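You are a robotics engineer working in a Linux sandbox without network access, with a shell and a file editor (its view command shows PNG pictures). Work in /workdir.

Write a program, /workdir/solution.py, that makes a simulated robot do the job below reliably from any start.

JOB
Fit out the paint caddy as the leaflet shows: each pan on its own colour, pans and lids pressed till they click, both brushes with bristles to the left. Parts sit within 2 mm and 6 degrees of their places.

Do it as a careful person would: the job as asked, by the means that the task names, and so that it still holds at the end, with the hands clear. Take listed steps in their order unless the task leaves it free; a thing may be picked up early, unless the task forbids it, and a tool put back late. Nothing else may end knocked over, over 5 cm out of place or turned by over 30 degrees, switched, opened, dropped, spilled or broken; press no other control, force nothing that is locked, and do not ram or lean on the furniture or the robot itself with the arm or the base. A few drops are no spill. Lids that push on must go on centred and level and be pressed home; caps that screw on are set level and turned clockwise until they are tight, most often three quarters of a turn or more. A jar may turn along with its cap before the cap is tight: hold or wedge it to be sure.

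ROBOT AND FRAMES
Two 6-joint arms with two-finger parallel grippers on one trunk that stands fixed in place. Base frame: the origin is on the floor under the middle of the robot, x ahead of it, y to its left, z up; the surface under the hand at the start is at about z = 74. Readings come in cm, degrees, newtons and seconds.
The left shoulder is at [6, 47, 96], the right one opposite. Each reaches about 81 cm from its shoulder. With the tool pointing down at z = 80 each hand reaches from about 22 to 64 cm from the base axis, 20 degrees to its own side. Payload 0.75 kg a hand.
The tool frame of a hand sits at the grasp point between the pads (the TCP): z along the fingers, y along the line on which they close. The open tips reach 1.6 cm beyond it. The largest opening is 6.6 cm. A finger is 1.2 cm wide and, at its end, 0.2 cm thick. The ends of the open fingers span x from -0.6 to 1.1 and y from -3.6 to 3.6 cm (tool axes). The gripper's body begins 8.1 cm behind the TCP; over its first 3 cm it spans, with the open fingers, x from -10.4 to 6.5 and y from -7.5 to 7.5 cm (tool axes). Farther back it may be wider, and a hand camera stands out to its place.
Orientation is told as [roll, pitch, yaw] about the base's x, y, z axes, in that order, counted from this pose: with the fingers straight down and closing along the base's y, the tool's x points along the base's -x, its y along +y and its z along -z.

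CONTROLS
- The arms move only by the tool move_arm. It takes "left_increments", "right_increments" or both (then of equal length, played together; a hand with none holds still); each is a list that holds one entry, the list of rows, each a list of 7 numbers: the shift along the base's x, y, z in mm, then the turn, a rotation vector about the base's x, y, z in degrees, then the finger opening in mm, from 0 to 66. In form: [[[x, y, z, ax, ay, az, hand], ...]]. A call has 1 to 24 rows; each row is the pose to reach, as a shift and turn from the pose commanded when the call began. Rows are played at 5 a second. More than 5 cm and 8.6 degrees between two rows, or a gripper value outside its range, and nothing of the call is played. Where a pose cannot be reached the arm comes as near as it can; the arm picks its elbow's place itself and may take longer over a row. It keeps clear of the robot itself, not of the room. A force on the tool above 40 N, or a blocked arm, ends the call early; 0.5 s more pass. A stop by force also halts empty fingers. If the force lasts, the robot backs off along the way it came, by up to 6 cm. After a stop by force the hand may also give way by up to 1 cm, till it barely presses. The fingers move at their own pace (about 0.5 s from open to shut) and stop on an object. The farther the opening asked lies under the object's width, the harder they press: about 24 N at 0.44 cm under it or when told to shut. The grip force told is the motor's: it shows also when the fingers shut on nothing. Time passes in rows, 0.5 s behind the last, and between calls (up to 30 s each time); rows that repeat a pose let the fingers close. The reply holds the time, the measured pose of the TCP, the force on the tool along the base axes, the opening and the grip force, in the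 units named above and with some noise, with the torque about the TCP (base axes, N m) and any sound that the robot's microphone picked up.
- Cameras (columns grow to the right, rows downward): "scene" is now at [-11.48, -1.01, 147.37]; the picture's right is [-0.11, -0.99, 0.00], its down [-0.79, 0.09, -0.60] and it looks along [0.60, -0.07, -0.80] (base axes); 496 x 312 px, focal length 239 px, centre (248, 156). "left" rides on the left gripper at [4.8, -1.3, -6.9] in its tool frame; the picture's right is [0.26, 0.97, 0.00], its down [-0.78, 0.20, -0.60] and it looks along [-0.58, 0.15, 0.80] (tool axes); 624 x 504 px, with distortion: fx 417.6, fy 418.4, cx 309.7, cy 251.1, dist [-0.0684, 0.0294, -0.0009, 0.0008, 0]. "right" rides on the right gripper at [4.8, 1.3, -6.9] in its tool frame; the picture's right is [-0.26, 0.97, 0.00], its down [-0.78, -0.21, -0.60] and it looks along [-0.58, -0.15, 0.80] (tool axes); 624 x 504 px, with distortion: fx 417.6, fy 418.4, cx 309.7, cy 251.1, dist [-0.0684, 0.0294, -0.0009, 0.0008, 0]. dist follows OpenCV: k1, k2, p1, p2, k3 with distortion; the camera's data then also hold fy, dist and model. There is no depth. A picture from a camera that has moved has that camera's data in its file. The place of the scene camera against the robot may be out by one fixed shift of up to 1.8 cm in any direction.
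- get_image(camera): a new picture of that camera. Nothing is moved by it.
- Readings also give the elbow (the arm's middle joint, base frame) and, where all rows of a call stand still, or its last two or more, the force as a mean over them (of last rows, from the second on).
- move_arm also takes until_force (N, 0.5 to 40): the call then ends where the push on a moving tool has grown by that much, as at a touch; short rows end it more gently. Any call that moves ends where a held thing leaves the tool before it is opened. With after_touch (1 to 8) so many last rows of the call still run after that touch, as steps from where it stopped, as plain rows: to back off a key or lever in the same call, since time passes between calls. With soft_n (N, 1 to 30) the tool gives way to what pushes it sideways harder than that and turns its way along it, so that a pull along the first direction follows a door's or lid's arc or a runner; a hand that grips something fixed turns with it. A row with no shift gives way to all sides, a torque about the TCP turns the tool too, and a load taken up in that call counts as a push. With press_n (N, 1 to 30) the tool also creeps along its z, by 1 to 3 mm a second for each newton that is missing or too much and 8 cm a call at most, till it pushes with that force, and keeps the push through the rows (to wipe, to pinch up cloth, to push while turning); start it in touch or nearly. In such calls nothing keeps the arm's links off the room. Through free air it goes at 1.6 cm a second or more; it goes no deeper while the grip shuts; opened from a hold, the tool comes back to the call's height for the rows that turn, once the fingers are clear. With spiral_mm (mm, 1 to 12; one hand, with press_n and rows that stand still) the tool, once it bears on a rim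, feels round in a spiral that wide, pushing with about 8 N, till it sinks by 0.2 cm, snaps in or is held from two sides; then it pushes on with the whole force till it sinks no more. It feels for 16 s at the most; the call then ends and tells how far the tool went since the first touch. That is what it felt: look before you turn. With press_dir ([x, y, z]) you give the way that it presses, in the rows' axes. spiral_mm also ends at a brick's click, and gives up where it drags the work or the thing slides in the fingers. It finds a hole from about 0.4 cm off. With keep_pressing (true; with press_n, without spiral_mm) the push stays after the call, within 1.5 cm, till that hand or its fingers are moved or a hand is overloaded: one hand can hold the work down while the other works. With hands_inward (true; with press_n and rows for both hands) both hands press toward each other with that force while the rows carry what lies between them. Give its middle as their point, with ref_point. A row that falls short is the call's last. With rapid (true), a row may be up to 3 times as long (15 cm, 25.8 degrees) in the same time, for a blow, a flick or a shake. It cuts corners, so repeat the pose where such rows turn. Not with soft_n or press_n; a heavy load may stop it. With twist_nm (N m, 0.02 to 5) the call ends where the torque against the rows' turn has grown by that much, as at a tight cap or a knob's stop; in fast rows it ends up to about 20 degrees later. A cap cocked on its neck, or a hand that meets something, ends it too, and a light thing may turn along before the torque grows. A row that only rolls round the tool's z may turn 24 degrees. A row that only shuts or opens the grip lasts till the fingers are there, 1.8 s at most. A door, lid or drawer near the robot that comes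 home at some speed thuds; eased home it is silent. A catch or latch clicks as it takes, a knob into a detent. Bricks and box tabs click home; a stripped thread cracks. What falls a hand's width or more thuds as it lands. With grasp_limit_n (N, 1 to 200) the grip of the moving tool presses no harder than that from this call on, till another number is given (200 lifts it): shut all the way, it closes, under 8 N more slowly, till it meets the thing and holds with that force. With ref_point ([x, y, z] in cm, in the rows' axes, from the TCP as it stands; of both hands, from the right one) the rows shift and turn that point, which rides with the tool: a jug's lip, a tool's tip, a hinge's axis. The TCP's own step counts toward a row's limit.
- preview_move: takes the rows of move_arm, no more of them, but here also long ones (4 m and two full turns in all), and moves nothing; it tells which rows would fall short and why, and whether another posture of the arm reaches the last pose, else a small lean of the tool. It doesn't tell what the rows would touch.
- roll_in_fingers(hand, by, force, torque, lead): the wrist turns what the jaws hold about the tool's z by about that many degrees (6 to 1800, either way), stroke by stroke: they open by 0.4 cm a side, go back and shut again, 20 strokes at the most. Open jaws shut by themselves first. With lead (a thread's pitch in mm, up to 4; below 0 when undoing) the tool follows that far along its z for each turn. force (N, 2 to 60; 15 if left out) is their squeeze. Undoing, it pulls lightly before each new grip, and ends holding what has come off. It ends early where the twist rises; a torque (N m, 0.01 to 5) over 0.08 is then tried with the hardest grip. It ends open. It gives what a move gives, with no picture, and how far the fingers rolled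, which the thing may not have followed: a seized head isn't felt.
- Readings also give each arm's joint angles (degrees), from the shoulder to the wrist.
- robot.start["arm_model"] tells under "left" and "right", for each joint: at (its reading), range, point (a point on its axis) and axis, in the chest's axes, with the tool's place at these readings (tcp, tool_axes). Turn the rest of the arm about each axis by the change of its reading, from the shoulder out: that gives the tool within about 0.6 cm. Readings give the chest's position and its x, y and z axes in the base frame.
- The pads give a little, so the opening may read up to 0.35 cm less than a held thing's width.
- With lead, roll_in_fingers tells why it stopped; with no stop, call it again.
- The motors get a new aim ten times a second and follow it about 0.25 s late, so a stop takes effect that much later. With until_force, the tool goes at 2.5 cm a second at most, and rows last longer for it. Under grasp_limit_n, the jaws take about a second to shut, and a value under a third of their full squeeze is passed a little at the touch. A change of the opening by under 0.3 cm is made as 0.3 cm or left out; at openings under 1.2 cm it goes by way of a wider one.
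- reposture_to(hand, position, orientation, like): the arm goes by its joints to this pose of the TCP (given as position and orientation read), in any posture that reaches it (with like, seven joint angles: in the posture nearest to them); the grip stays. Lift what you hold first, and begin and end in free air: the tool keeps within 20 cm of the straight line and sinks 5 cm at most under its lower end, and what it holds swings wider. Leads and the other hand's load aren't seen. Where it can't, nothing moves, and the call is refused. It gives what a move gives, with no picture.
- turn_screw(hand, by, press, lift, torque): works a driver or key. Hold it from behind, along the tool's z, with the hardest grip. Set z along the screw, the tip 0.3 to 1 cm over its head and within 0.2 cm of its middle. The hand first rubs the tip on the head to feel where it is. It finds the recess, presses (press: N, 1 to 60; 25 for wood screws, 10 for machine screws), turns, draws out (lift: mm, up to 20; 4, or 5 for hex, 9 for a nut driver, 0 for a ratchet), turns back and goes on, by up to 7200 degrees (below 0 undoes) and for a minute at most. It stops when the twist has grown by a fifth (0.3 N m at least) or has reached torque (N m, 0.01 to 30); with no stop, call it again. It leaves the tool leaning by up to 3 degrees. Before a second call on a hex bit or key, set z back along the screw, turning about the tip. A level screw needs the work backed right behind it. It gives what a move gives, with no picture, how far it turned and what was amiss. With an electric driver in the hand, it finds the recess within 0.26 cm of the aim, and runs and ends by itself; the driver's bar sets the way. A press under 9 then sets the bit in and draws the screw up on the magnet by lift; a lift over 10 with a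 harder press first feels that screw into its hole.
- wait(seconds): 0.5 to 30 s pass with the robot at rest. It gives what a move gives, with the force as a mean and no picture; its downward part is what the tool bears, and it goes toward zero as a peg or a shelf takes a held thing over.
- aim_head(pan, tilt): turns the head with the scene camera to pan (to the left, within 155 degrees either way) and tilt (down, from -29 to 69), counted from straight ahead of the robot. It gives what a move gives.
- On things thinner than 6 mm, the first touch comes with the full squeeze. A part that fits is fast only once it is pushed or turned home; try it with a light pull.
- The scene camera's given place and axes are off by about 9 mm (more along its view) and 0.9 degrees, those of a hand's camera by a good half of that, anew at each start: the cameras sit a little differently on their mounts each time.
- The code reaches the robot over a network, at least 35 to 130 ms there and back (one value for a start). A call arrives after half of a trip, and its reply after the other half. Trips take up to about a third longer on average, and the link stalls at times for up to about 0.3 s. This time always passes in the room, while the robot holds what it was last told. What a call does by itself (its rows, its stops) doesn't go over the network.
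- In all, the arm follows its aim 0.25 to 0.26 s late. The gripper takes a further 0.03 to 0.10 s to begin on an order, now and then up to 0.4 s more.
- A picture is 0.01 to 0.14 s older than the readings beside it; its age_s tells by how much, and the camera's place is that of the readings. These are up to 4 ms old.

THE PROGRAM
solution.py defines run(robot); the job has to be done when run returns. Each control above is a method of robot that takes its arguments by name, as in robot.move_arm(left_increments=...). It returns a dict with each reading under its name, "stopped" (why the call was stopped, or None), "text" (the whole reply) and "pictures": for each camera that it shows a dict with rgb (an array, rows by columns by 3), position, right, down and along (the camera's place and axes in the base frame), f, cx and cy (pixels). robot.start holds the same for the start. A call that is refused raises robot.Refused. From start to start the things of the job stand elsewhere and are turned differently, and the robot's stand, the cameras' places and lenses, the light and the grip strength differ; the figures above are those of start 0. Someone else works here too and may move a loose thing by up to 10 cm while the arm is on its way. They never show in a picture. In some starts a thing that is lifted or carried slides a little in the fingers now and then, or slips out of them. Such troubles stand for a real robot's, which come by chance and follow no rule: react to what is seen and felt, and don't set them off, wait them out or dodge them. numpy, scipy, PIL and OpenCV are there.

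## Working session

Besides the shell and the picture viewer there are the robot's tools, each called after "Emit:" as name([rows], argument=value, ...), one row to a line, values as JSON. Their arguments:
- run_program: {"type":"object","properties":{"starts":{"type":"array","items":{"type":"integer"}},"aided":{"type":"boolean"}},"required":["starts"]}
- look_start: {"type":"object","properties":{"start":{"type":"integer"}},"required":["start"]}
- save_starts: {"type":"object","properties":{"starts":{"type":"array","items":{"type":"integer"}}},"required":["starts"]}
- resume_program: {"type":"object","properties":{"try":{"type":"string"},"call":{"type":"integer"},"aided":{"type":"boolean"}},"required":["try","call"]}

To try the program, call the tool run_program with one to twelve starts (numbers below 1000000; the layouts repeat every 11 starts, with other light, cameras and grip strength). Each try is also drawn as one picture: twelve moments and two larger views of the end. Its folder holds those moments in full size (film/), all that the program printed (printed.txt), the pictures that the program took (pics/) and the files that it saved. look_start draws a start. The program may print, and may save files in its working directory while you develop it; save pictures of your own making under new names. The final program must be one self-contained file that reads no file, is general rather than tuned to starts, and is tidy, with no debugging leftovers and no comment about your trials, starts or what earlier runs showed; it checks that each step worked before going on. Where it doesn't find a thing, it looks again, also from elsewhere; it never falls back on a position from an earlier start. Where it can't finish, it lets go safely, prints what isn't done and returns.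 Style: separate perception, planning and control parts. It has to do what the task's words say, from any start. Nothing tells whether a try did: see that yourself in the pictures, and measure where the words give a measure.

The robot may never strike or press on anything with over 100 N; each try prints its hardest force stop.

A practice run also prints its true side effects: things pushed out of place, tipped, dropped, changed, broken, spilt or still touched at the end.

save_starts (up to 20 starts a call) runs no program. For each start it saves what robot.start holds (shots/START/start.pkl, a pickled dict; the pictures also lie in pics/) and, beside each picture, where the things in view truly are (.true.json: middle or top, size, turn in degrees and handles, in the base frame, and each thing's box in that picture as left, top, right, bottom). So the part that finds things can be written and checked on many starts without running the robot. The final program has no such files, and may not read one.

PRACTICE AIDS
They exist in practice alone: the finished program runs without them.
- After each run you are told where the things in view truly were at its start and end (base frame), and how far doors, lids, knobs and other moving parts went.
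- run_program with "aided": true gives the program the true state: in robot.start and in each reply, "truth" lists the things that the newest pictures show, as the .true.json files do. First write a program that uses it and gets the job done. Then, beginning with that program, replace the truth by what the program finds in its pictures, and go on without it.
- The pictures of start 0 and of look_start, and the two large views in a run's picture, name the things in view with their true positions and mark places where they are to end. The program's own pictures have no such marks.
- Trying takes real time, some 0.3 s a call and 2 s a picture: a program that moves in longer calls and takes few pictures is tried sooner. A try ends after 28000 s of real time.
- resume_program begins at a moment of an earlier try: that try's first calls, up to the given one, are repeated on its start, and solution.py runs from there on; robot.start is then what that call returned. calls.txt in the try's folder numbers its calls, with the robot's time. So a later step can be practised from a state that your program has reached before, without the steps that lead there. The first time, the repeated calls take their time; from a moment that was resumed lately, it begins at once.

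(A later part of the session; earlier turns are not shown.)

View /workdir/runs/018_start16/film.png

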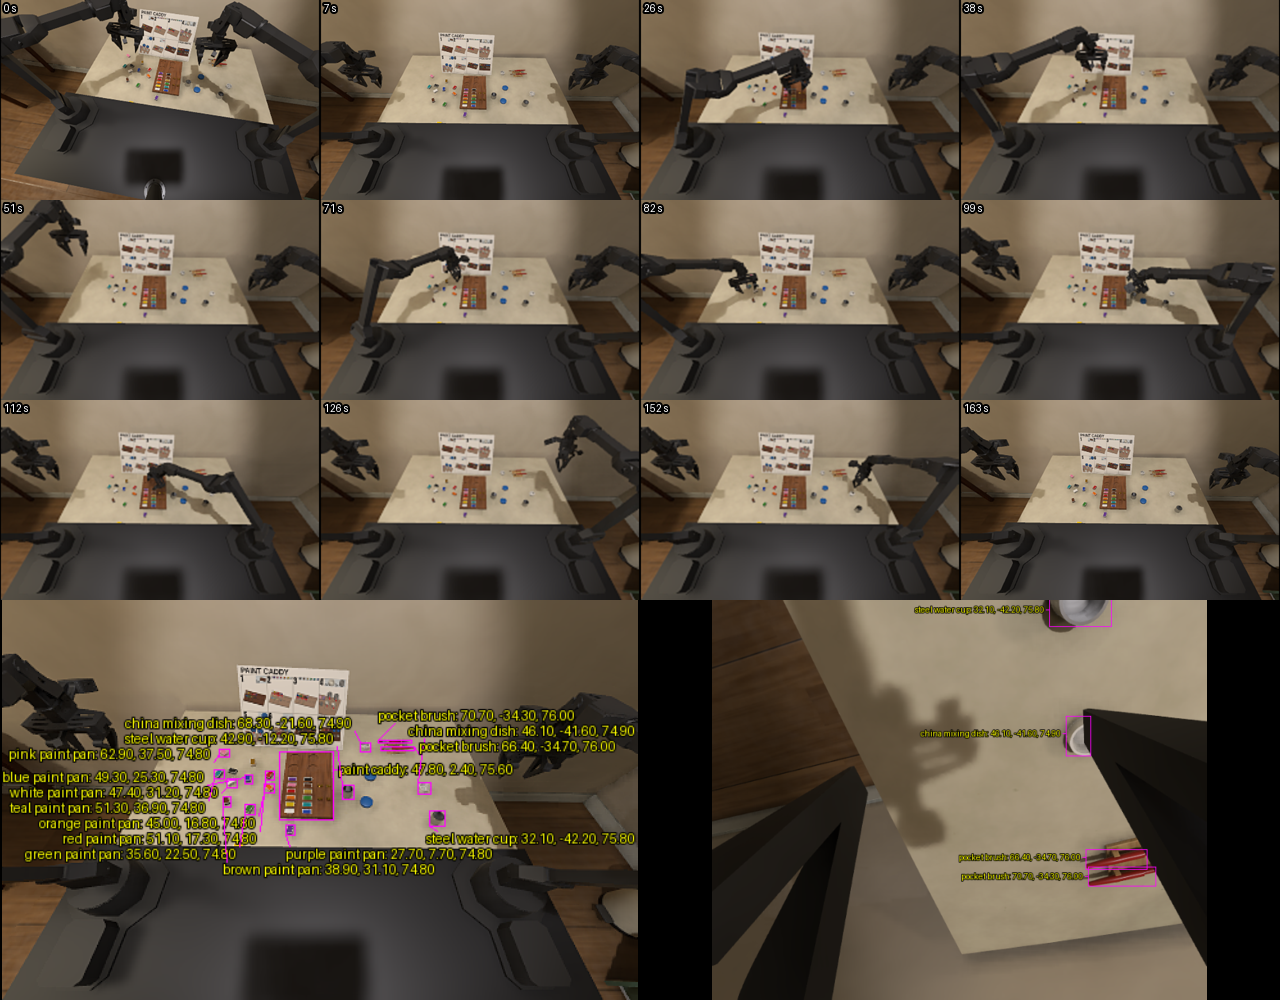

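```bash
cd /workdir && ls -la . src dev runs | head -100 && cat build.sh && wc -l src/*.py dev/*.py
```

```text
.:
total 48
drwxr-xr-x  9 agent agent 4096 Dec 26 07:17 .
drwxr-xr-x 22 root  root  4096 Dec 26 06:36 ..
-rwxr-xr-x  1 agent agent   58 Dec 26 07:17 build.sh
drwxr-xr-x  3 agent agent 4096 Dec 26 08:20 dev
drwxr-xr-x  2 agent agent 4096 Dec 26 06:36 pics
drwxr-xr-x 30 agent agent 4096 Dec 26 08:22 runs
drwxr-xr-x 33 agent agent 4096 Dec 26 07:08 shots
-rw-r--r--  1 agent agent 2239 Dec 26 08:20 solution.py
drwxr-xr-x  2 agent agent 4096 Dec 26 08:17 src
drwxr-xr-x  3 agent agent 4096 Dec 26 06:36 start0
drwxr-xr-x  2 agent agent 4096 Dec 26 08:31 tmp

dev:
total 100
drwxr-xr-x 3 agent agent  4096 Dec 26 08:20 .
drwxr-xr-x 9 agent agent  4096 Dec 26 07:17 ..
drwxr-xr-x 2 agent agent  4096 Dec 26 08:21 __pycache__
-rw-r--r-- 1 agent agent 53120 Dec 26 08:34 core.py
-rw-r--r-- 1 agent agent  1312 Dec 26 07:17 dbg.py
-rw-r--r-- 1 agent agent  2971 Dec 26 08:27 det.py
-rw-r--r-- 1 agent agent   559 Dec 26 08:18 layouts.py
-rw-r--r-- 1 agent agent  5682 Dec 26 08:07 lib.py
-rw-r--r-- 1 agent agent  2375 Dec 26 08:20 rec.py
-rw-r--r-- 1 agent agent  3211 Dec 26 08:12 shapecal.py
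-rw-r--r-- 1 agent agent  1273 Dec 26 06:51 vis.py
-rw-r--r-- 1 agent agent  1320 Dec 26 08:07 xp.py

runs:
total 120
drwxr-xr-x 30 agent agent 4096 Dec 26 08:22 .
drwxr-xr-x  9 agent agent 4096 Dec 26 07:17 ..
drwxr-xr-x  3 agent agent 4096 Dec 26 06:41 002_start1
drwxr-xr-x  4 agent agent 4096 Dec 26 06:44 003_start0
drwxr-xr-x  4 agent agent 4096 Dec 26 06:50 004_start0
drwxr-xr-x  4 agent agent 4096 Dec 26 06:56 005_start0
drwxr-xr-x  4 agent agent 4096 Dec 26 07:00 006_start0
drwxr-xr-x  4 agent agent 4096 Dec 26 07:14 008_start9
drwxr-xr-x  4 agent agent 4096 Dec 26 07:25 009_start9
drwxr-xr-x  4 agent agent 4096 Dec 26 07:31 010_start9
drwxr-xr-x  4 agent agent 4096 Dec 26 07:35 011_start9
drwxr-xr-x  3 agent agent 4096 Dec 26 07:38 012_start9
drwxr-xr-x  4 agent agent 4096 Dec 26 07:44 013_start9
drwxr-xr-x  3 agent agent 4096 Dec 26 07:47 014_start9
drwxr-xr-x  4 agent agent 4096 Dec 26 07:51 015_start9
drwxr-xr-x  4 agent agent 4096 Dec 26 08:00 016_start9
drwxr-xr-x  4 agent agent 4096 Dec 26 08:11 017_start12
drwxr-xr-x  4 agent agent 4096 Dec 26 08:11 017_start13
drwxr-xr-x  4 agent agent 4096 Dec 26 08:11 017_start14
drwxr-xr-x  4 agent agent 4096 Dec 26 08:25 018_start13
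drwxr-xr-x  4 agent agent 4096 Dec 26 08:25 018_start15
drwxr-xr-x  4 agent agent 4096 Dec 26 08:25 018_start16
drwxr-xr-x  4 agent agent 4096 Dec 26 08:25 018_start17
drwxr-xr-x  4 agent agent 4096 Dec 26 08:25 018_start18
drwxr-xr-x  4 agent agent 4096 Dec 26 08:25 018_start19
drwxr-xr-x  4 agent agent 4096 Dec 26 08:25 018_start20
drwxr-xr-x  4 agent agent 4096 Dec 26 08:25 018_start21
drwxr-xr-x  4 agent agent 4096 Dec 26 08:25 018_start22
drwxr-xr-x  4 agent agent 4096 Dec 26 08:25 018_start23
drwxr-xr-x  4 agent agent 4096 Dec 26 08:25 018_start25

src:
total 68
drwxr-xr-x 2 agent agent  4096 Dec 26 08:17 .
drwxr-xr-x 9 agent agent  4096 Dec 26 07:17 ..
-rw-r--r-- 1 agent agent  2513 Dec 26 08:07 a_head.py
-rw-r--r-- 1 agent agent 12070 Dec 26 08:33 b_shapes.py
-rw-r--r-- 1 agent agent 10155 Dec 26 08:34 c_view.py
-rw-r--r-- 1 agent agent  3584 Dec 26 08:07 d_caddy.py
-rw-r--r-- 1 agent agent  9554 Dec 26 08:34 e_parts.py
-rw-r--r-- 1 agent agent 11283 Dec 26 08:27 f_arm.py
-rw-r--r-- 1 agent agent  3961 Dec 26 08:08 g_views.py
#!/bin/bash
cd /workdir; cat src/[a-z]_*.py > dev/core.py
    97 src/a_head.py
   231 src/b_shapes.py
   201 src/c_view.py
    64 src/d_caddy.py
   196 src/e_parts.py
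   228 src/f_arm.py
    91 src/g_views.py
  1108 dev/core.py
    21 dev/dbg.py
    37 dev/det.py
    11 dev/layouts.py
   100 dev/lib.py
    40 dev/rec.py
    49 dev/shapecal.py
    23 dev/vis.py
    25 dev/xp.py
  2522 total
```

```bash
cd /workdir && cat src/a_head.py src/b_shapes.py src/c_view.py
```

```text
"""Fits out the paint caddy as its leaflet shows.

Parts of this file: geometry, shapes of the things, perception, arm control, planning, the job.
Lengths are in cm and angles in degrees; poses are 4 x 4 matrices.
"""
import copy
from dataclasses import dataclass

import cv2
import numpy as np
from scipy.optimize import least_squares
from scipy.spatial.transform import Rotation

# ======================================================================================
# Geometry
# ======================================================================================

UP = np.array([0.0, 0.0, 1.0])
TOOL_DOWN = np.diag([-1.0, 1.0, -1.0])


def turn(vector):
    return Rotation.from_rotvec(vector, degrees=True).as_matrix()


def turn_of(matrix):
    return Rotation.from_matrix(matrix[:3, :3]).as_rotvec(degrees=True)


def pose(position=(0, 0, 0), rotation=None):
    out = np.eye(4)
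    out[:3, 3] = position
    if rotation is not None:
        out[:3, :3] = rotation
    return out


def flat_pose(x, y, z, yaw):
    return pose((x, y, z), turn([0, 0, yaw]))


def nudge(six):
    """The pose for a shift followed by a rotation vector."""
    return pose(six[:3], turn(six[3:]))


def inverse(t):
    return pose(-t[:3, :3].T @ t[:3, 3], t[:3, :3].T)


def carry(t, points):
    return np.asarray(points, float) @ t[:3, :3].T + t[:3, 3]


def shifted(t, shift):
    return pose(t[:3, 3] + shift, t[:3, :3])


def gap(start, goal):
    """Shift and rotation vector from one pose to another, in the axes both are given in."""
    return np.r_[goal[:3, 3] - start[:3, 3], turn_of(goal[:3, :3] @ start[:3, :3].T)]


def advanced(t, six):
    return pose(t[:3, 3] + six[:3], turn(six[3:]) @ t[:3, :3])


def hand_pose(position, yaw, lean=(0, 0, 0)):
    """The tool pointing down with its camera behind it as seen along the yaw, then turned by the lean."""
    return pose(position, turn(lean) @ turn([0, 0, yaw]) @ TOOL_DOWN)


def yaw_of(t):
    return np.degrees(np.arctan2(t[1, 0], t[0, 0]))


def tilt_of(t):
    return np.degrees(np.arccos(np.clip(t[2, 2], -1, 1)))


def wrapped(angle, period=360.0):
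    return (angle + period / 2) % period - period / 2


def unit(v):
    return v / (np.linalg.norm(v, axis=-1, keepdims=True) + 1e-12)


def heading(angle):
    angle = np.radians(angle)
    return np.stack([np.cos(angle), np.sin(angle), 0 * angle], -1)


def box_corners(low, high):
    return np.array([(x, y, z) for x in (low[0], high[0]) for y in (low[1], high[1]) for z in (low[2], high[2])])


# ======================================================================================
# Shapes of the things
# ======================================================================================

TABLE_Z = 74.0
BOARD = np.array([15.6, 9.25])          # half sizes; the caddy's frame lies in its top face
BOARD_THICK = 1.8
CADDY_Z = TABLE_Z + BOARD_THICK
RECESS = 0.5                            # depth of slots and wells
SLOT = np.array([1.04, 1.63])
LABEL = np.array([0.81, 1.39])
WELL_RADIUS = 2.04
PAN = np.array([1.0, 1.6])
PAN_HEIGHT = 1.5
PAINT = np.array([0.9, 1.5])
PAN_BAND = (0.53, 1.29)
COLOURS = ["white", "yellow", "orange", "red", "pink", "purple", "blue", "teal", "green", "gold", "brown", "black"]
SLOTS = {name: np.array([-13.3 + 2.9 * (i % 6), 5.95 if i < 6 else -0.05]) for i, name in enumerate(COLOURS)}
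ROUND = {"dish": (2.0, 1.8, 1.71), "cup": (2.0, 3.6, 1.7), "lid": (2.33, 1.12, 0)}     # radius, height, bore
HANDLE = ([-7.2, -3.3, 0.6, 0.65, 2.45], [0.36, 0.55, 0.55, 0.39, 0.39])                # places and radii
FERRULE = (2.45, 5.5)
RACK_Z = TABLE_Z + 2.0
CLIPS = [(-5.45, -4.65), (-5.45, -7.65)]
WELLS = {"dish": [(6.4, -1.75), (12.2, -1.75)], "cup": [(6.4, 5.75), (12.2, 5.75)]}

# Colours as they show when the table top shows as "table".
PALETTE = dict(
    table=(170, 170, 170), wood=(112, 72, 52), wall=(62, 40, 30), floor=(150, 152, 160), rim=(190, 195, 210),
    white=(195, 200, 220), yellow=(198, 172, 24), orange=(188, 101, 34), red=(152, 32, 37), pink=(188, 111, 158),
    purple=(82, 46, 138), blue=(40, 64, 170), teal=(37, 125, 147), green=(58, 116, 60), gold=(148, 122, 56),
    brown=(86, 55, 46), black=(30, 31, 35), side=(140, 142, 152), shade=(150, 140, 125),
    dish=(200, 203, 220), cup=(110, 112, 120), lid=(42, 90, 165), brush=(145, 30, 36), steel=(150, 150, 155),
    bristle=(125, 78, 50), dull=(75, 66, 56))
SHADOW = np.array([0.68, 0.63, 0.54])   # what a full shadow leaves of red, green and blue
DARK_LEVEL = 15.0
BLOOM = 0.002                           # how far a pan's bright rim seems to spread, for each cm it is away


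def tone(colour):
    return np.log(np.asarray(PALETTE[colour] if isinstance(colour, str) else colour, np.float32) + DARK_LEVEL)


@dataclass
class Edges:
    """Points on a thing's edges, with the way along and across each and the step in tone across it (0: any step)."""
    points: np.ndarray
    along: np.ndarray
    across: np.ndarray
    step: np.ndarray

    def where(self, keep):
        return Edges(self.points[keep], self.along[keep], self.across[keep], self.step[keep])

    def moved(self, t):
        return Edges(carry(t, self.points), self.along @ t[:3, :3].T, self.across @ t[:3, :3].T, self.step)

    def response(self, steps):
        """How strongly steps in tone, a row of them for each point, show its edge; and how strongly they should."""
        size = np.linalg.norm(self.step, axis=1)
        return (np.where(size[:, None] > 0, np.einsum("ijk,ik->ij", steps, unit(self.step)), np.linalg.norm(steps, axis=2)),
                np.where(size > 0, np.minimum(size, 0.9), 0.35))

    def facing(self, eye):
        """How far the eye stands out to the outer side of each level edge, for each cm of its height."""
        sight = eye - self.points
        return (sight * self.across).sum(1) / np.maximum(sight[:, 2], 0.1)


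def joined(parts):
    return Edges(*(np.concatenate([getattr(p, name) for p in parts]) for name in ("points", "along", "across", "step")))


def make_edges(points, along, across, inner, outer):
    points = np.asarray(points, float)
    step = 0 if outer is None else tone(outer) - tone(inner)
    return Edges(points, *(np.broadcast_to(np.asarray(v, float), points.shape) for v in (along, across, step)))


def line_edges(start, end, across, inner, outer, spacing):
    start, end = np.array(start, float), np.array(end, float)
    count = max(2, int(np.linalg.norm(end - start) / spacing) + 1)
    return make_edges(np.linspace(start, end, count), unit(end - start), across, inner, outer)


def rectangle_edges(middle, half, z, inner, outer, spacing=0.3, corner=0.15):
    sides = []
    for out in np.array([(1, 0, 0), (-1, 0, 0), (0, 1, 0), (0, -1, 0)], float):
        centre = np.r_[middle, z] + out * np.r_[half, 0]
        run = np.cross(UP, out) * np.r_[half - corner, 0]
        sides.append(line_edges(centre - run, centre + run, out, inner, outer, spacing))
    return joined(sides)


def circle_edges(middle, radius, z, inner, outer, count=48):
    out = heading(np.arange(count) * 360.0 / count)
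    return make_edges(np.r_[middle, z] + radius * out, np.cross(UP, out), out, inner, outer)


def hidden_by_boxes(points, eye, boxes):
    """Which lines of sight from the points to the eye pass through one of the (low, high) boxes."""
    hidden = np.zeros(len(points), bool)
    sight = eye - points + 1e-9
    for low, high in boxes:
        a, b = (np.asarray(low) - points) / sight, (np.asarray(high) - points) / sight
        enter, leave = np.minimum(a, b).max(1), np.maximum(a, b).min(1)
        hidden |= (enter < leave) & (leave > 0) & (enter < 1)
    return hidden


def grid(middle, half, z, count):
    x, y = np.meshgrid(np.linspace(-half[0], half[0], count[0]), np.linspace(-half[1], half[1], count[1]))
    return np.c_[x.ravel() + middle[0], y.ravel() + middle[1], np.full(x.size, z)]


def pan_edges(colour, eye, ground):
    """The borders of a pan's paint, of its top and of the band round its sides."""
    top = rectangle_edges((0, 0), PAN, PAN_HEIGHT, "rim", ground, 0.2)
    parts = [top.where(top.facing(eye) < 0)]
    if colour == "white":
        brink = rectangle_edges((0, 0), PAN, PAN_HEIGHT, "rim", "side", 0.2)
        foot = rectangle_edges((0, 0), PAN, 0, "side", None if ground is None else "shade", 0.2)
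        return joined(parts + [brink.where(brink.facing(eye) >= 0), foot.where(foot.facing(eye) > 0.25)])
    parts = [rectangle_edges((0, 0), PAINT - BLOOM * (np.linalg.norm(eye) - 10), PAN_HEIGHT, colour, "rim", 0.2, 0.2)]
    for z, way in zip(PAN_BAND, (-1, 1)):
        ring = rectangle_edges((0, 0), PAN, z, colour, "rim", 0.25)
        ring = ring.where(ring.facing(eye) > 0.25)
        parts.append(Edges(ring.points, ring.along, ring.across * 0 + way * UP, ring.step))
    return joined(parts)


def round_edges(kind, eye, ground):
    """The outline of a cup, dish or lid, and the borders of an open rim."""
    radius, height, bore = ROUND[kind]
    ground = None if kind == "cup" else ground
    top = circle_edges((0, 0), radius, height, kind, ground)
    foot = circle_edges((0, 0), radius, 0, kind, ground if kind == "lid" else None)
    parts = [top.where(top.facing(eye) < 0), foot.where(foot.facing(eye) > 0.05)]
    if np.hypot(*eye[:2]) > radius + 0.25 * eye[2]:
        for way in (-1, 1):
            out = heading(np.degrees(np.arctan2(eye[1], eye[0]) + way * np.arccos(radius / np.hypot(*eye[:2]))))
            parts.append(line_edges(radius * out + 0.2 * UP, radius * out + (height - 0.2) * UP, out,
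                                    kind, ground if kind == "lid" else None, 0.4))
    if bore:
        shade = "side" if kind == "dish" else None
        brink, mouth = circle_edges((0, 0), radius, height, kind, shade), circle_edges((0, 0), bore, height, kind, shade)
        parts += [brink.where(brink.facing(eye) > 0.05), Edges(mouth.points, mouth.along, -mouth.across, mouth.step)]
    return joined(parts)


def brush_edges(eye):
    """The outline of a brush's handle and the ends of its ferrule; the bristles point along x."""
    xs = np.r_[np.arange(-7.0, 0.4, 0.25), np.arange(1.0, 2.3, 0.25)]
    radii = np.interp(xs, *HANDLE)
    toward = unit(eye * [0, 1, 1])
    side = np.cross(toward, (1, 0, 0))
    sine = radii / np.linalg.norm(eye[1:])
    parts = [make_edges(np.outer(xs, (1, 0, 0)) + radii[:, None] * (np.outer(sine, toward) + way * side),
                        (1, 0, 0), way * side, "brush", "dull") for way in (-1, 1)]
    angles = np.radians(np.linspace(-50, 50, 7))[:, None]
    out, around = np.cos(angles) * toward + np.sin(angles) * side, np.cos(angles) * side - np.sin(angles) * toward
    parts += [make_edges((FERRULE[0], 0, 0) + 0.4 * out, around, (1, 0, 0), "brush", "steel"),
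              make_edges((FERRULE[1], 0, 0) + 0.4 * out, around, (1, 0, 0), "steel", "bristle")]
    return joined(parts)


def part_shape(kind, ground="table"):
    """The function that gives a part's edges as seen from an eye. Its frame lies in its underside, a brush's in its middle."""
    if kind == "brush":
        return brush_edges
    return lambda eye: (round_edges if kind in ROUND else pan_edges)(kind, eye, ground)


def caddy_edges(eye, seated=(), boxes=()):
    """The caddy's edges that show from the eye, with the pans that are seated and boxes round other things on it."""
    rim = rectangle_edges((0, 0), BOARD, 0, "wood", "table", 0.5, 0.3)
    foot = rectangle_edges((0, 0), BOARD, -BOARD_THICK, "wall", "table", 0.7, 0.3)
    parts = [rim.where(rim.facing(eye) < -0.03), foot.where(foot.facing(eye) > 0.2)]
    for colour, middle in SLOTS.items():
        if colour in seated:
            continue
        floor = [rectangle_edges(middle, SLOT, -RECESS, "floor", "wall")]
        if colour != "white":
            floor.append(rectangle_edges(middle, LABEL, -RECESS, colour, "floor", corner=0.3))
        floor = joined(floor)
        passing = floor.points + (eye - floor.points) * RECESS / (eye[2] + RECESS)
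        parts.append(floor.where((np.abs(passing[:, :2] - middle) - SLOT).max(1) < -0.08))
        near = rectangle_edges(middle, SLOT, 0, "floor", "wood")
        far = rectangle_edges(middle, SLOT, 0, "wall", "wood")
        over_label = rectangle_edges(middle, SLOT, 0, colour, "wood", corner=0.6)
        slant = near.facing(eye) * RECESS
        parts += [near.where((slant > 0.01) & (slant < 0.14)), far.where(slant < -0.15)]
        if colour not in ("brown", "orange"):
            parts.append(over_label.where(over_label.facing(eye) * RECESS > 0.3))
    for middle in WELLS["dish"] + WELLS["cup"]:
        lip = circle_edges(middle, WELL_RADIUS, 0, "wall", "wood")
        bottom = circle_edges(middle, WELL_RADIUS, -RECESS, "wood", "wall")
        parts += [lip.where(lip.facing(eye) < -0.25), bottom.where(bottom.facing(eye) < -0.25)]
    pans = {colour: (np.r_[SLOTS[colour] - PAN - 0.08, 0], np.r_[SLOTS[colour] + PAN + 0.08, PAN_HEIGHT - RECESS + 0.05])
            for colour in seated}
    edges = joined(parts)
    parts = [edges.where(~hidden_by_boxes(edges.points, eye, list(pans.values()) + list(boxes)))]
    for colour in seated:
        if colour != "white":
            top = rectangle_edges(SLOTS[colour], PAINT, PAN_HEIGHT - RECESS, colour, "rim")
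            parts.append(top.where(~hidden_by_boxes(top.points, eye, boxes)))
    return joined(parts)


def caddy_patches(seated=()):
    """Points inside the caddy's coloured areas and round it, and their tones."""
    patches = [(grid(SLOTS[c], LABEL * 0.6, PAN_HEIGHT - RECESS if c in seated else -RECESS, (3, 4)), c) for c in COLOURS]
    patches += [(grid((-6, y), (8.5, 0), 0, (20, 1)), "wood") for y in (2.95, -3.0)]
    patches += [(grid((9.3, 0), (5.5, 8), 0, (6, 8)), "wood"),
                (rectangle_edges((0, 0), BOARD - 0.5, 0, "wood", "wood", 1.0).points, "wood"),
                (rectangle_edges((0, 0), BOARD + 1.0, -BOARD_THICK / 2, "wood", "wood", 1.0).points, "table")]
    return coloured(patches)


def coloured(patches):
    return (np.concatenate([points for points, _ in patches]),
            np.concatenate([np.tile(tone(colour), (len(points), 1)) for points, colour in patches]))


def finger_hulls(opening):
    """Convex bodies, in the tool's frame, that hold the fingers."""
    blade = [(x, y, 1.6) for x in (-0.1, 0.9) for y in (0, 0.2)] + \
            [(x, y, -4.6) for x in (-1.35, 2.45) for y in (0, 1.75)]
    root = box_corners((-1.35, 0.05, -6.0), (2.75, 2.0, -4.6))
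    return [(np.array(body) + (0, opening / 2, 0)) * (1, side, 1) for side in (-1, 1) for body in (blade, root)]


# ======================================================================================
# Perception: pictures, and fitting a shape to one
# ======================================================================================

def table_colour(rgb):
    """The colour of the lit table top in a picture that shows much of it."""
    pixels = cv2.resize(rgb, None, fx=0.25, fy=0.25, interpolation=cv2.INTER_AREA).reshape(-1, 3).astype(float)
    red, green, blue = pixels.T + 1
    pale = pixels[(red / green < 1.4) & (green / blue < 1.55) & (green / blue > 1.0) & (green > 60)]
    if len(pale) < 200:
        return None
    low, high = np.percentile(pale[:, 1], [45, 85])
    return np.median(pale[(pale[:, 1] >= low) & (pale[:, 1] <= high)], axis=0)


def chroma(tones):
    return tones - tones.mean(-1, keepdims=True)


def camera_pose(picture):
    axes = np.array([picture["right"], picture["down"], picture["along"]], float).T
    return pose(picture["position"], Rotation.from_matrix(axes).as_matrix())


class View:
    """One picture, with its colours evened out by the table's, and the camera's lens and pose."""

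    def __init__(self, picture, white):
        self.rgb = picture["rgb"].astype(np.float32) * (np.float32(PALETTE["table"]) / np.float32(white))
        self.smooth = cv2.GaussianBlur(self.rgb, (0, 0), 0.8)
        self.pose = camera_pose(picture)
        self.focal = np.array([picture["f"], picture.get("fy", picture["f"])], float)
        self.centre = np.array([picture["cx"], picture["cy"]], float) - 0.5
        self.dist = np.array(picture.get("dist", np.zeros(5)), float)
        self.clear = np.zeros(self.rgb.shape[:2], np.uint8)
        self.clear[3:-3, 3:-3] = 1

    @property
    def eye(self):
        return self.pose[:3, 3]

    def seen_from(self, camera):
        other = copy.copy(self)
        other.pose = camera
        return other

    def project(self, points):
        local = (np.asarray(points, float) - self.eye) @ self.pose[:3, :3]
        depth = np.maximum(local[..., 2], 0.05)
        x, y = local[..., 0] / depth, local[..., 1] / depth
        r2 = np.minimum(x * x + y * y, 1.5)
        k1, k2, p1, p2, k3 = self.dist
        gain = 1 + r2 * (k1 + r2 * (k2 + r2 * k3))
        x0, y0 = np.clip(x, -1.2, 1.2), np.clip(y, -1.2, 1.2)
        bent = np.stack([x * gain + 2 * p1 * x0 * y0 + p2 * (r2 + 2 * x0 * x0),
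                         y * gain + p1 * (r2 + 2 * y0 * y0) + 2 * p2 * x0 * y0], -1)
        return bent * self.focal + self.centre

    def rays(self, pixels):
        lens = np.array([[self.focal[0], 0, self.centre[0]], [0, self.focal[1], self.centre[1]], [0, 0, 1]])
        flat = cv2.undistortPoints(np.asarray(pixels, float).reshape(-1, 1, 2), lens, self.dist).reshape(-1, 2)
        return unit(np.c_[flat, np.ones(len(flat))] @ self.pose[:3, :3].T)

    def on_level(self, pixels, z):
        rays = self.rays(pixels)
        return self.eye + rays * ((z - self.eye[2]) / np.minimum(rays[:, 2], -1e-3))[:, None]

    def blank(self, corners, margin=7):
        """Leaves out the part of the picture that a convex body covers."""
        corners = np.asarray(corners, float)
        share = np.linspace(0, 1, 6)[:, None, None, None]
        points = (corners[None, :, None] * share + corners[None, None] * (1 - share)).reshape(-1, 3)
        points = points[(points - self.eye) @ self.pose[:3, 2] > 0.4]
        if len(points) > 2:
            hull = cv2.convexHull(self.project(points).round().astype(np.int32))
            cv2.fillConvexPoly(self.clear, hull, 0)
            cv2.polylines(self.clear, [hull], True, 0, 2 * margin + 1)

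    def sample(self, image, pixels, how=cv2.INTER_LINEAR):
        pixels = np.asarray(pixels, np.float32)
        table = pixels.reshape(-1, pixels.shape[-2], 2)
        values = cv2.remap(image, table[..., 0], table[..., 1], how, borderMode=cv2.BORDER_CONSTANT)
        return values.reshape(pixels.shape[:-1] + image.shape[2:])

    def shows(self, pixels):
        return self.sample(self.clear, pixels, cv2.INTER_NEAREST) > 0


@dataclass
class Fit:
    """A thing's pose in one picture, the share and number of its edge points that agree, and the pose's covariance."""
    pose: np.ndarray
    share: float = 0.0
    count: int = 0
    covariance: np.ndarray = None


def edge_lines(view, edges):
    """Where the edge points fall in the picture, and the way across the edge there."""
    pixels = view.project(edges.points)
    along = unit(view.project(edges.points + 0.01 * edges.along) - pixels)
    normal = np.c_[along[:, 1], -along[:, 0]]
    outward = view.project(edges.points + 0.01 * edges.across) - pixels
    return pixels, normal * np.sign((normal * outward).sum(1) + 1e-12)[:, None]


def find_edges(view, edges, pixels, normal, reach):
    """Looks across each edge for its step in tone. Gives how far off it lies, and whether there is one."""
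    offsets = np.arange(-reach - 2, reach + 2.1, 0.5)
    profile = view.sample(view.smooth, pixels[:, None] + offsets[None, :, None] * normal[:, None]) + DARK_LEVEL
    level = profile.mean(1, keepdims=True)
    level = 0.5 * (level + level.mean(2, keepdims=True))
    steps, offsets = (profile[:, 5:] - profile[:, :-5]) / level, (offsets[5:] + offsets[:-5]) / 2
    rise, size = edges.response(steps)
    inner = rise[:, 1:-1]
    peaks = np.where((inner >= rise[:, :-2]) & (inner >= rise[:, 2:]), inner, 0)
    merit = np.minimum(peaks, 0.7 * size[:, None]) * (1 - 0.45 * (offsets[1:-1] / (reach + 1)) ** 2) + 0.05 * peaks
    row, best = np.arange(len(pixels)), merit.argmax(1) + 1
    before, top, after = rise[row, best - 1], rise[row, best], rise[row, best + 1]
    offset = offsets[best] + 0.25 * np.clip((before - after) / np.minimum(before - 2 * top + after, -1e-6), -1, 1)
    return offset, peaks[row, best - 1] > np.maximum(0.2 * size, 0.04)


def fit_edges(view, shape, start, prior, reaches=(8, 6, 4, 3, 2), anchor=None):
    """Moves a shape, from the start pose on, till its edges lie on the picture's.

    shape(eye) gives the edges that show from a point in the thing's own frame. The prior tells how far
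    (cm along and degrees about the base's axes) the pose may lie from the anchor, or else from the start.
    """
    anchor = start if anchor is None else anchor
    current, weight = start, np.diag(1 / np.asarray(prior, float) ** 2)
    fit = Fit(start)
    for reach in reaches:
        own = shape(carry(inverse(current), view.eye))
        if len(own.points):
            own = own.where(view.shows(view.project(carry(current, own.points))))
        if len(own.points) < 8:
            return Fit(start)
        pixels, normal = edge_lines(view, own.moved(current))
        offset, found = find_edges(view, own, pixels, normal, reach)
        target = pixels + offset[:, None] * normal
        for _ in range(4):
            points = carry(current, own.points)
            pixels = view.project(points)
            miss = ((target - pixels) * normal).sum(1)
            slope = np.stack([((view.project(points + 0.01 * axis) - pixels) * normal).sum(1) * 100 for axis in np.eye(3)], 1)
            jacobian = np.c_[slope, np.cross(points - current[:3, 3], slope) * np.pi / 180]
            trust = found / (1 + (miss / (0.25 * reach)) ** 2) ** 2
            information = (jacobian.T * trust) @ jacobian + weight
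            current = advanced(current, np.linalg.solve(
                information, (jacobian.T * trust) @ miss + weight @ gap(current, anchor)))
        agree = found & (np.abs(miss) < 1.2)
        fit = Fit(current, agree.mean(), int(agree.sum()), np.linalg.inv(information))
    return fit


def best_fit(view, shape, starts, prior, reaches, anchor=None):
    best = Fit(starts[0])
    for start in starts:
        if best.share < 0.92:
            best = max(best, fit_edges(view, shape, start, prior, reaches, anchor), key=lambda fit: fit.share)
    return best


def likeness(seen, wanted):
    """From 1 where the tones seen suit the one wanted, in light or shade, down to -0.6."""
    darker = (seen - wanted).mean(-1)
    off = np.linalg.norm(chroma(seen - wanted), axis=-1) + 0.4 * np.maximum(np.abs(darker + 0.25) - 0.5, 0)
    return np.clip(1 - off / (0.2 + 0.25 * np.linalg.norm(chroma(wanted))), -0.6, 1)


def match_patches(view, patches, start, span, spins=(0,), scales=(1,), stride=3):
    """The pose, within span pixels of the start, at which a thing's coloured patches suit the picture best."""
    points, wanted = patches
    small = cv2.resize(view.rgb, None, fx=1 / stride, fy=1 / stride, interpolation=cv2.INTER_AREA)
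    clear = cv2.resize(view.clear, small.shape[1::-1], interpolation=cv2.INTER_NEAREST) > 0
    seen = np.log(small + DARK_LEVEL)
    kinds, which = np.unique(wanted, axis=0, return_inverse=True)
    steps = int(np.ceil(span / stride))
    gains = np.zeros((len(kinds), seen.shape[0] + 4 * steps + 2, seen.shape[1] + 4 * steps + 2), np.float32)
    pad = 2 * steps + 1
    for k, kind in enumerate(kinds):
        gains[k, pad:-pad, pad:-pad] = likeness(seen, kind) * clear
    best = (-np.inf, start)
    for spin in spins:
        for scale in scales:
            trial = pose(view.eye + (start[:3, 3] - view.eye) * scale, turn([0, 0, spin]) @ start[:3, :3])
            cells = ((view.project(carry(trial, points)) + 0.5) / stride).astype(int) + pad
            inside = ((cells >= steps) & (cells < np.array(gains.shape[:0:-1]) - steps)).all(1)
            score = np.zeros((2 * steps + 1, 2 * steps + 1), np.float32)
            for (x, y), k in zip(cells[inside], which.ravel()[inside]):
                score += gains[k, y - steps:y + steps + 1, x - steps:x + steps + 1]
            if inside.any() and score.max() > best[0]:
                shift = (np.array(np.unravel_index(score.argmax(), score.shape))[::-1] - steps) * stride
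                middle = view.project(carry(trial, points[inside]).mean(0))
                old, new = view.rays([middle, middle + shift])
                swing = turn(np.degrees(np.cross(old, new)))
                best = (score.max(), pose(view.eye + swing @ (trial[:3, 3] - view.eye), swing @ trial[:3, :3]))
    return best[1], best[0]
```

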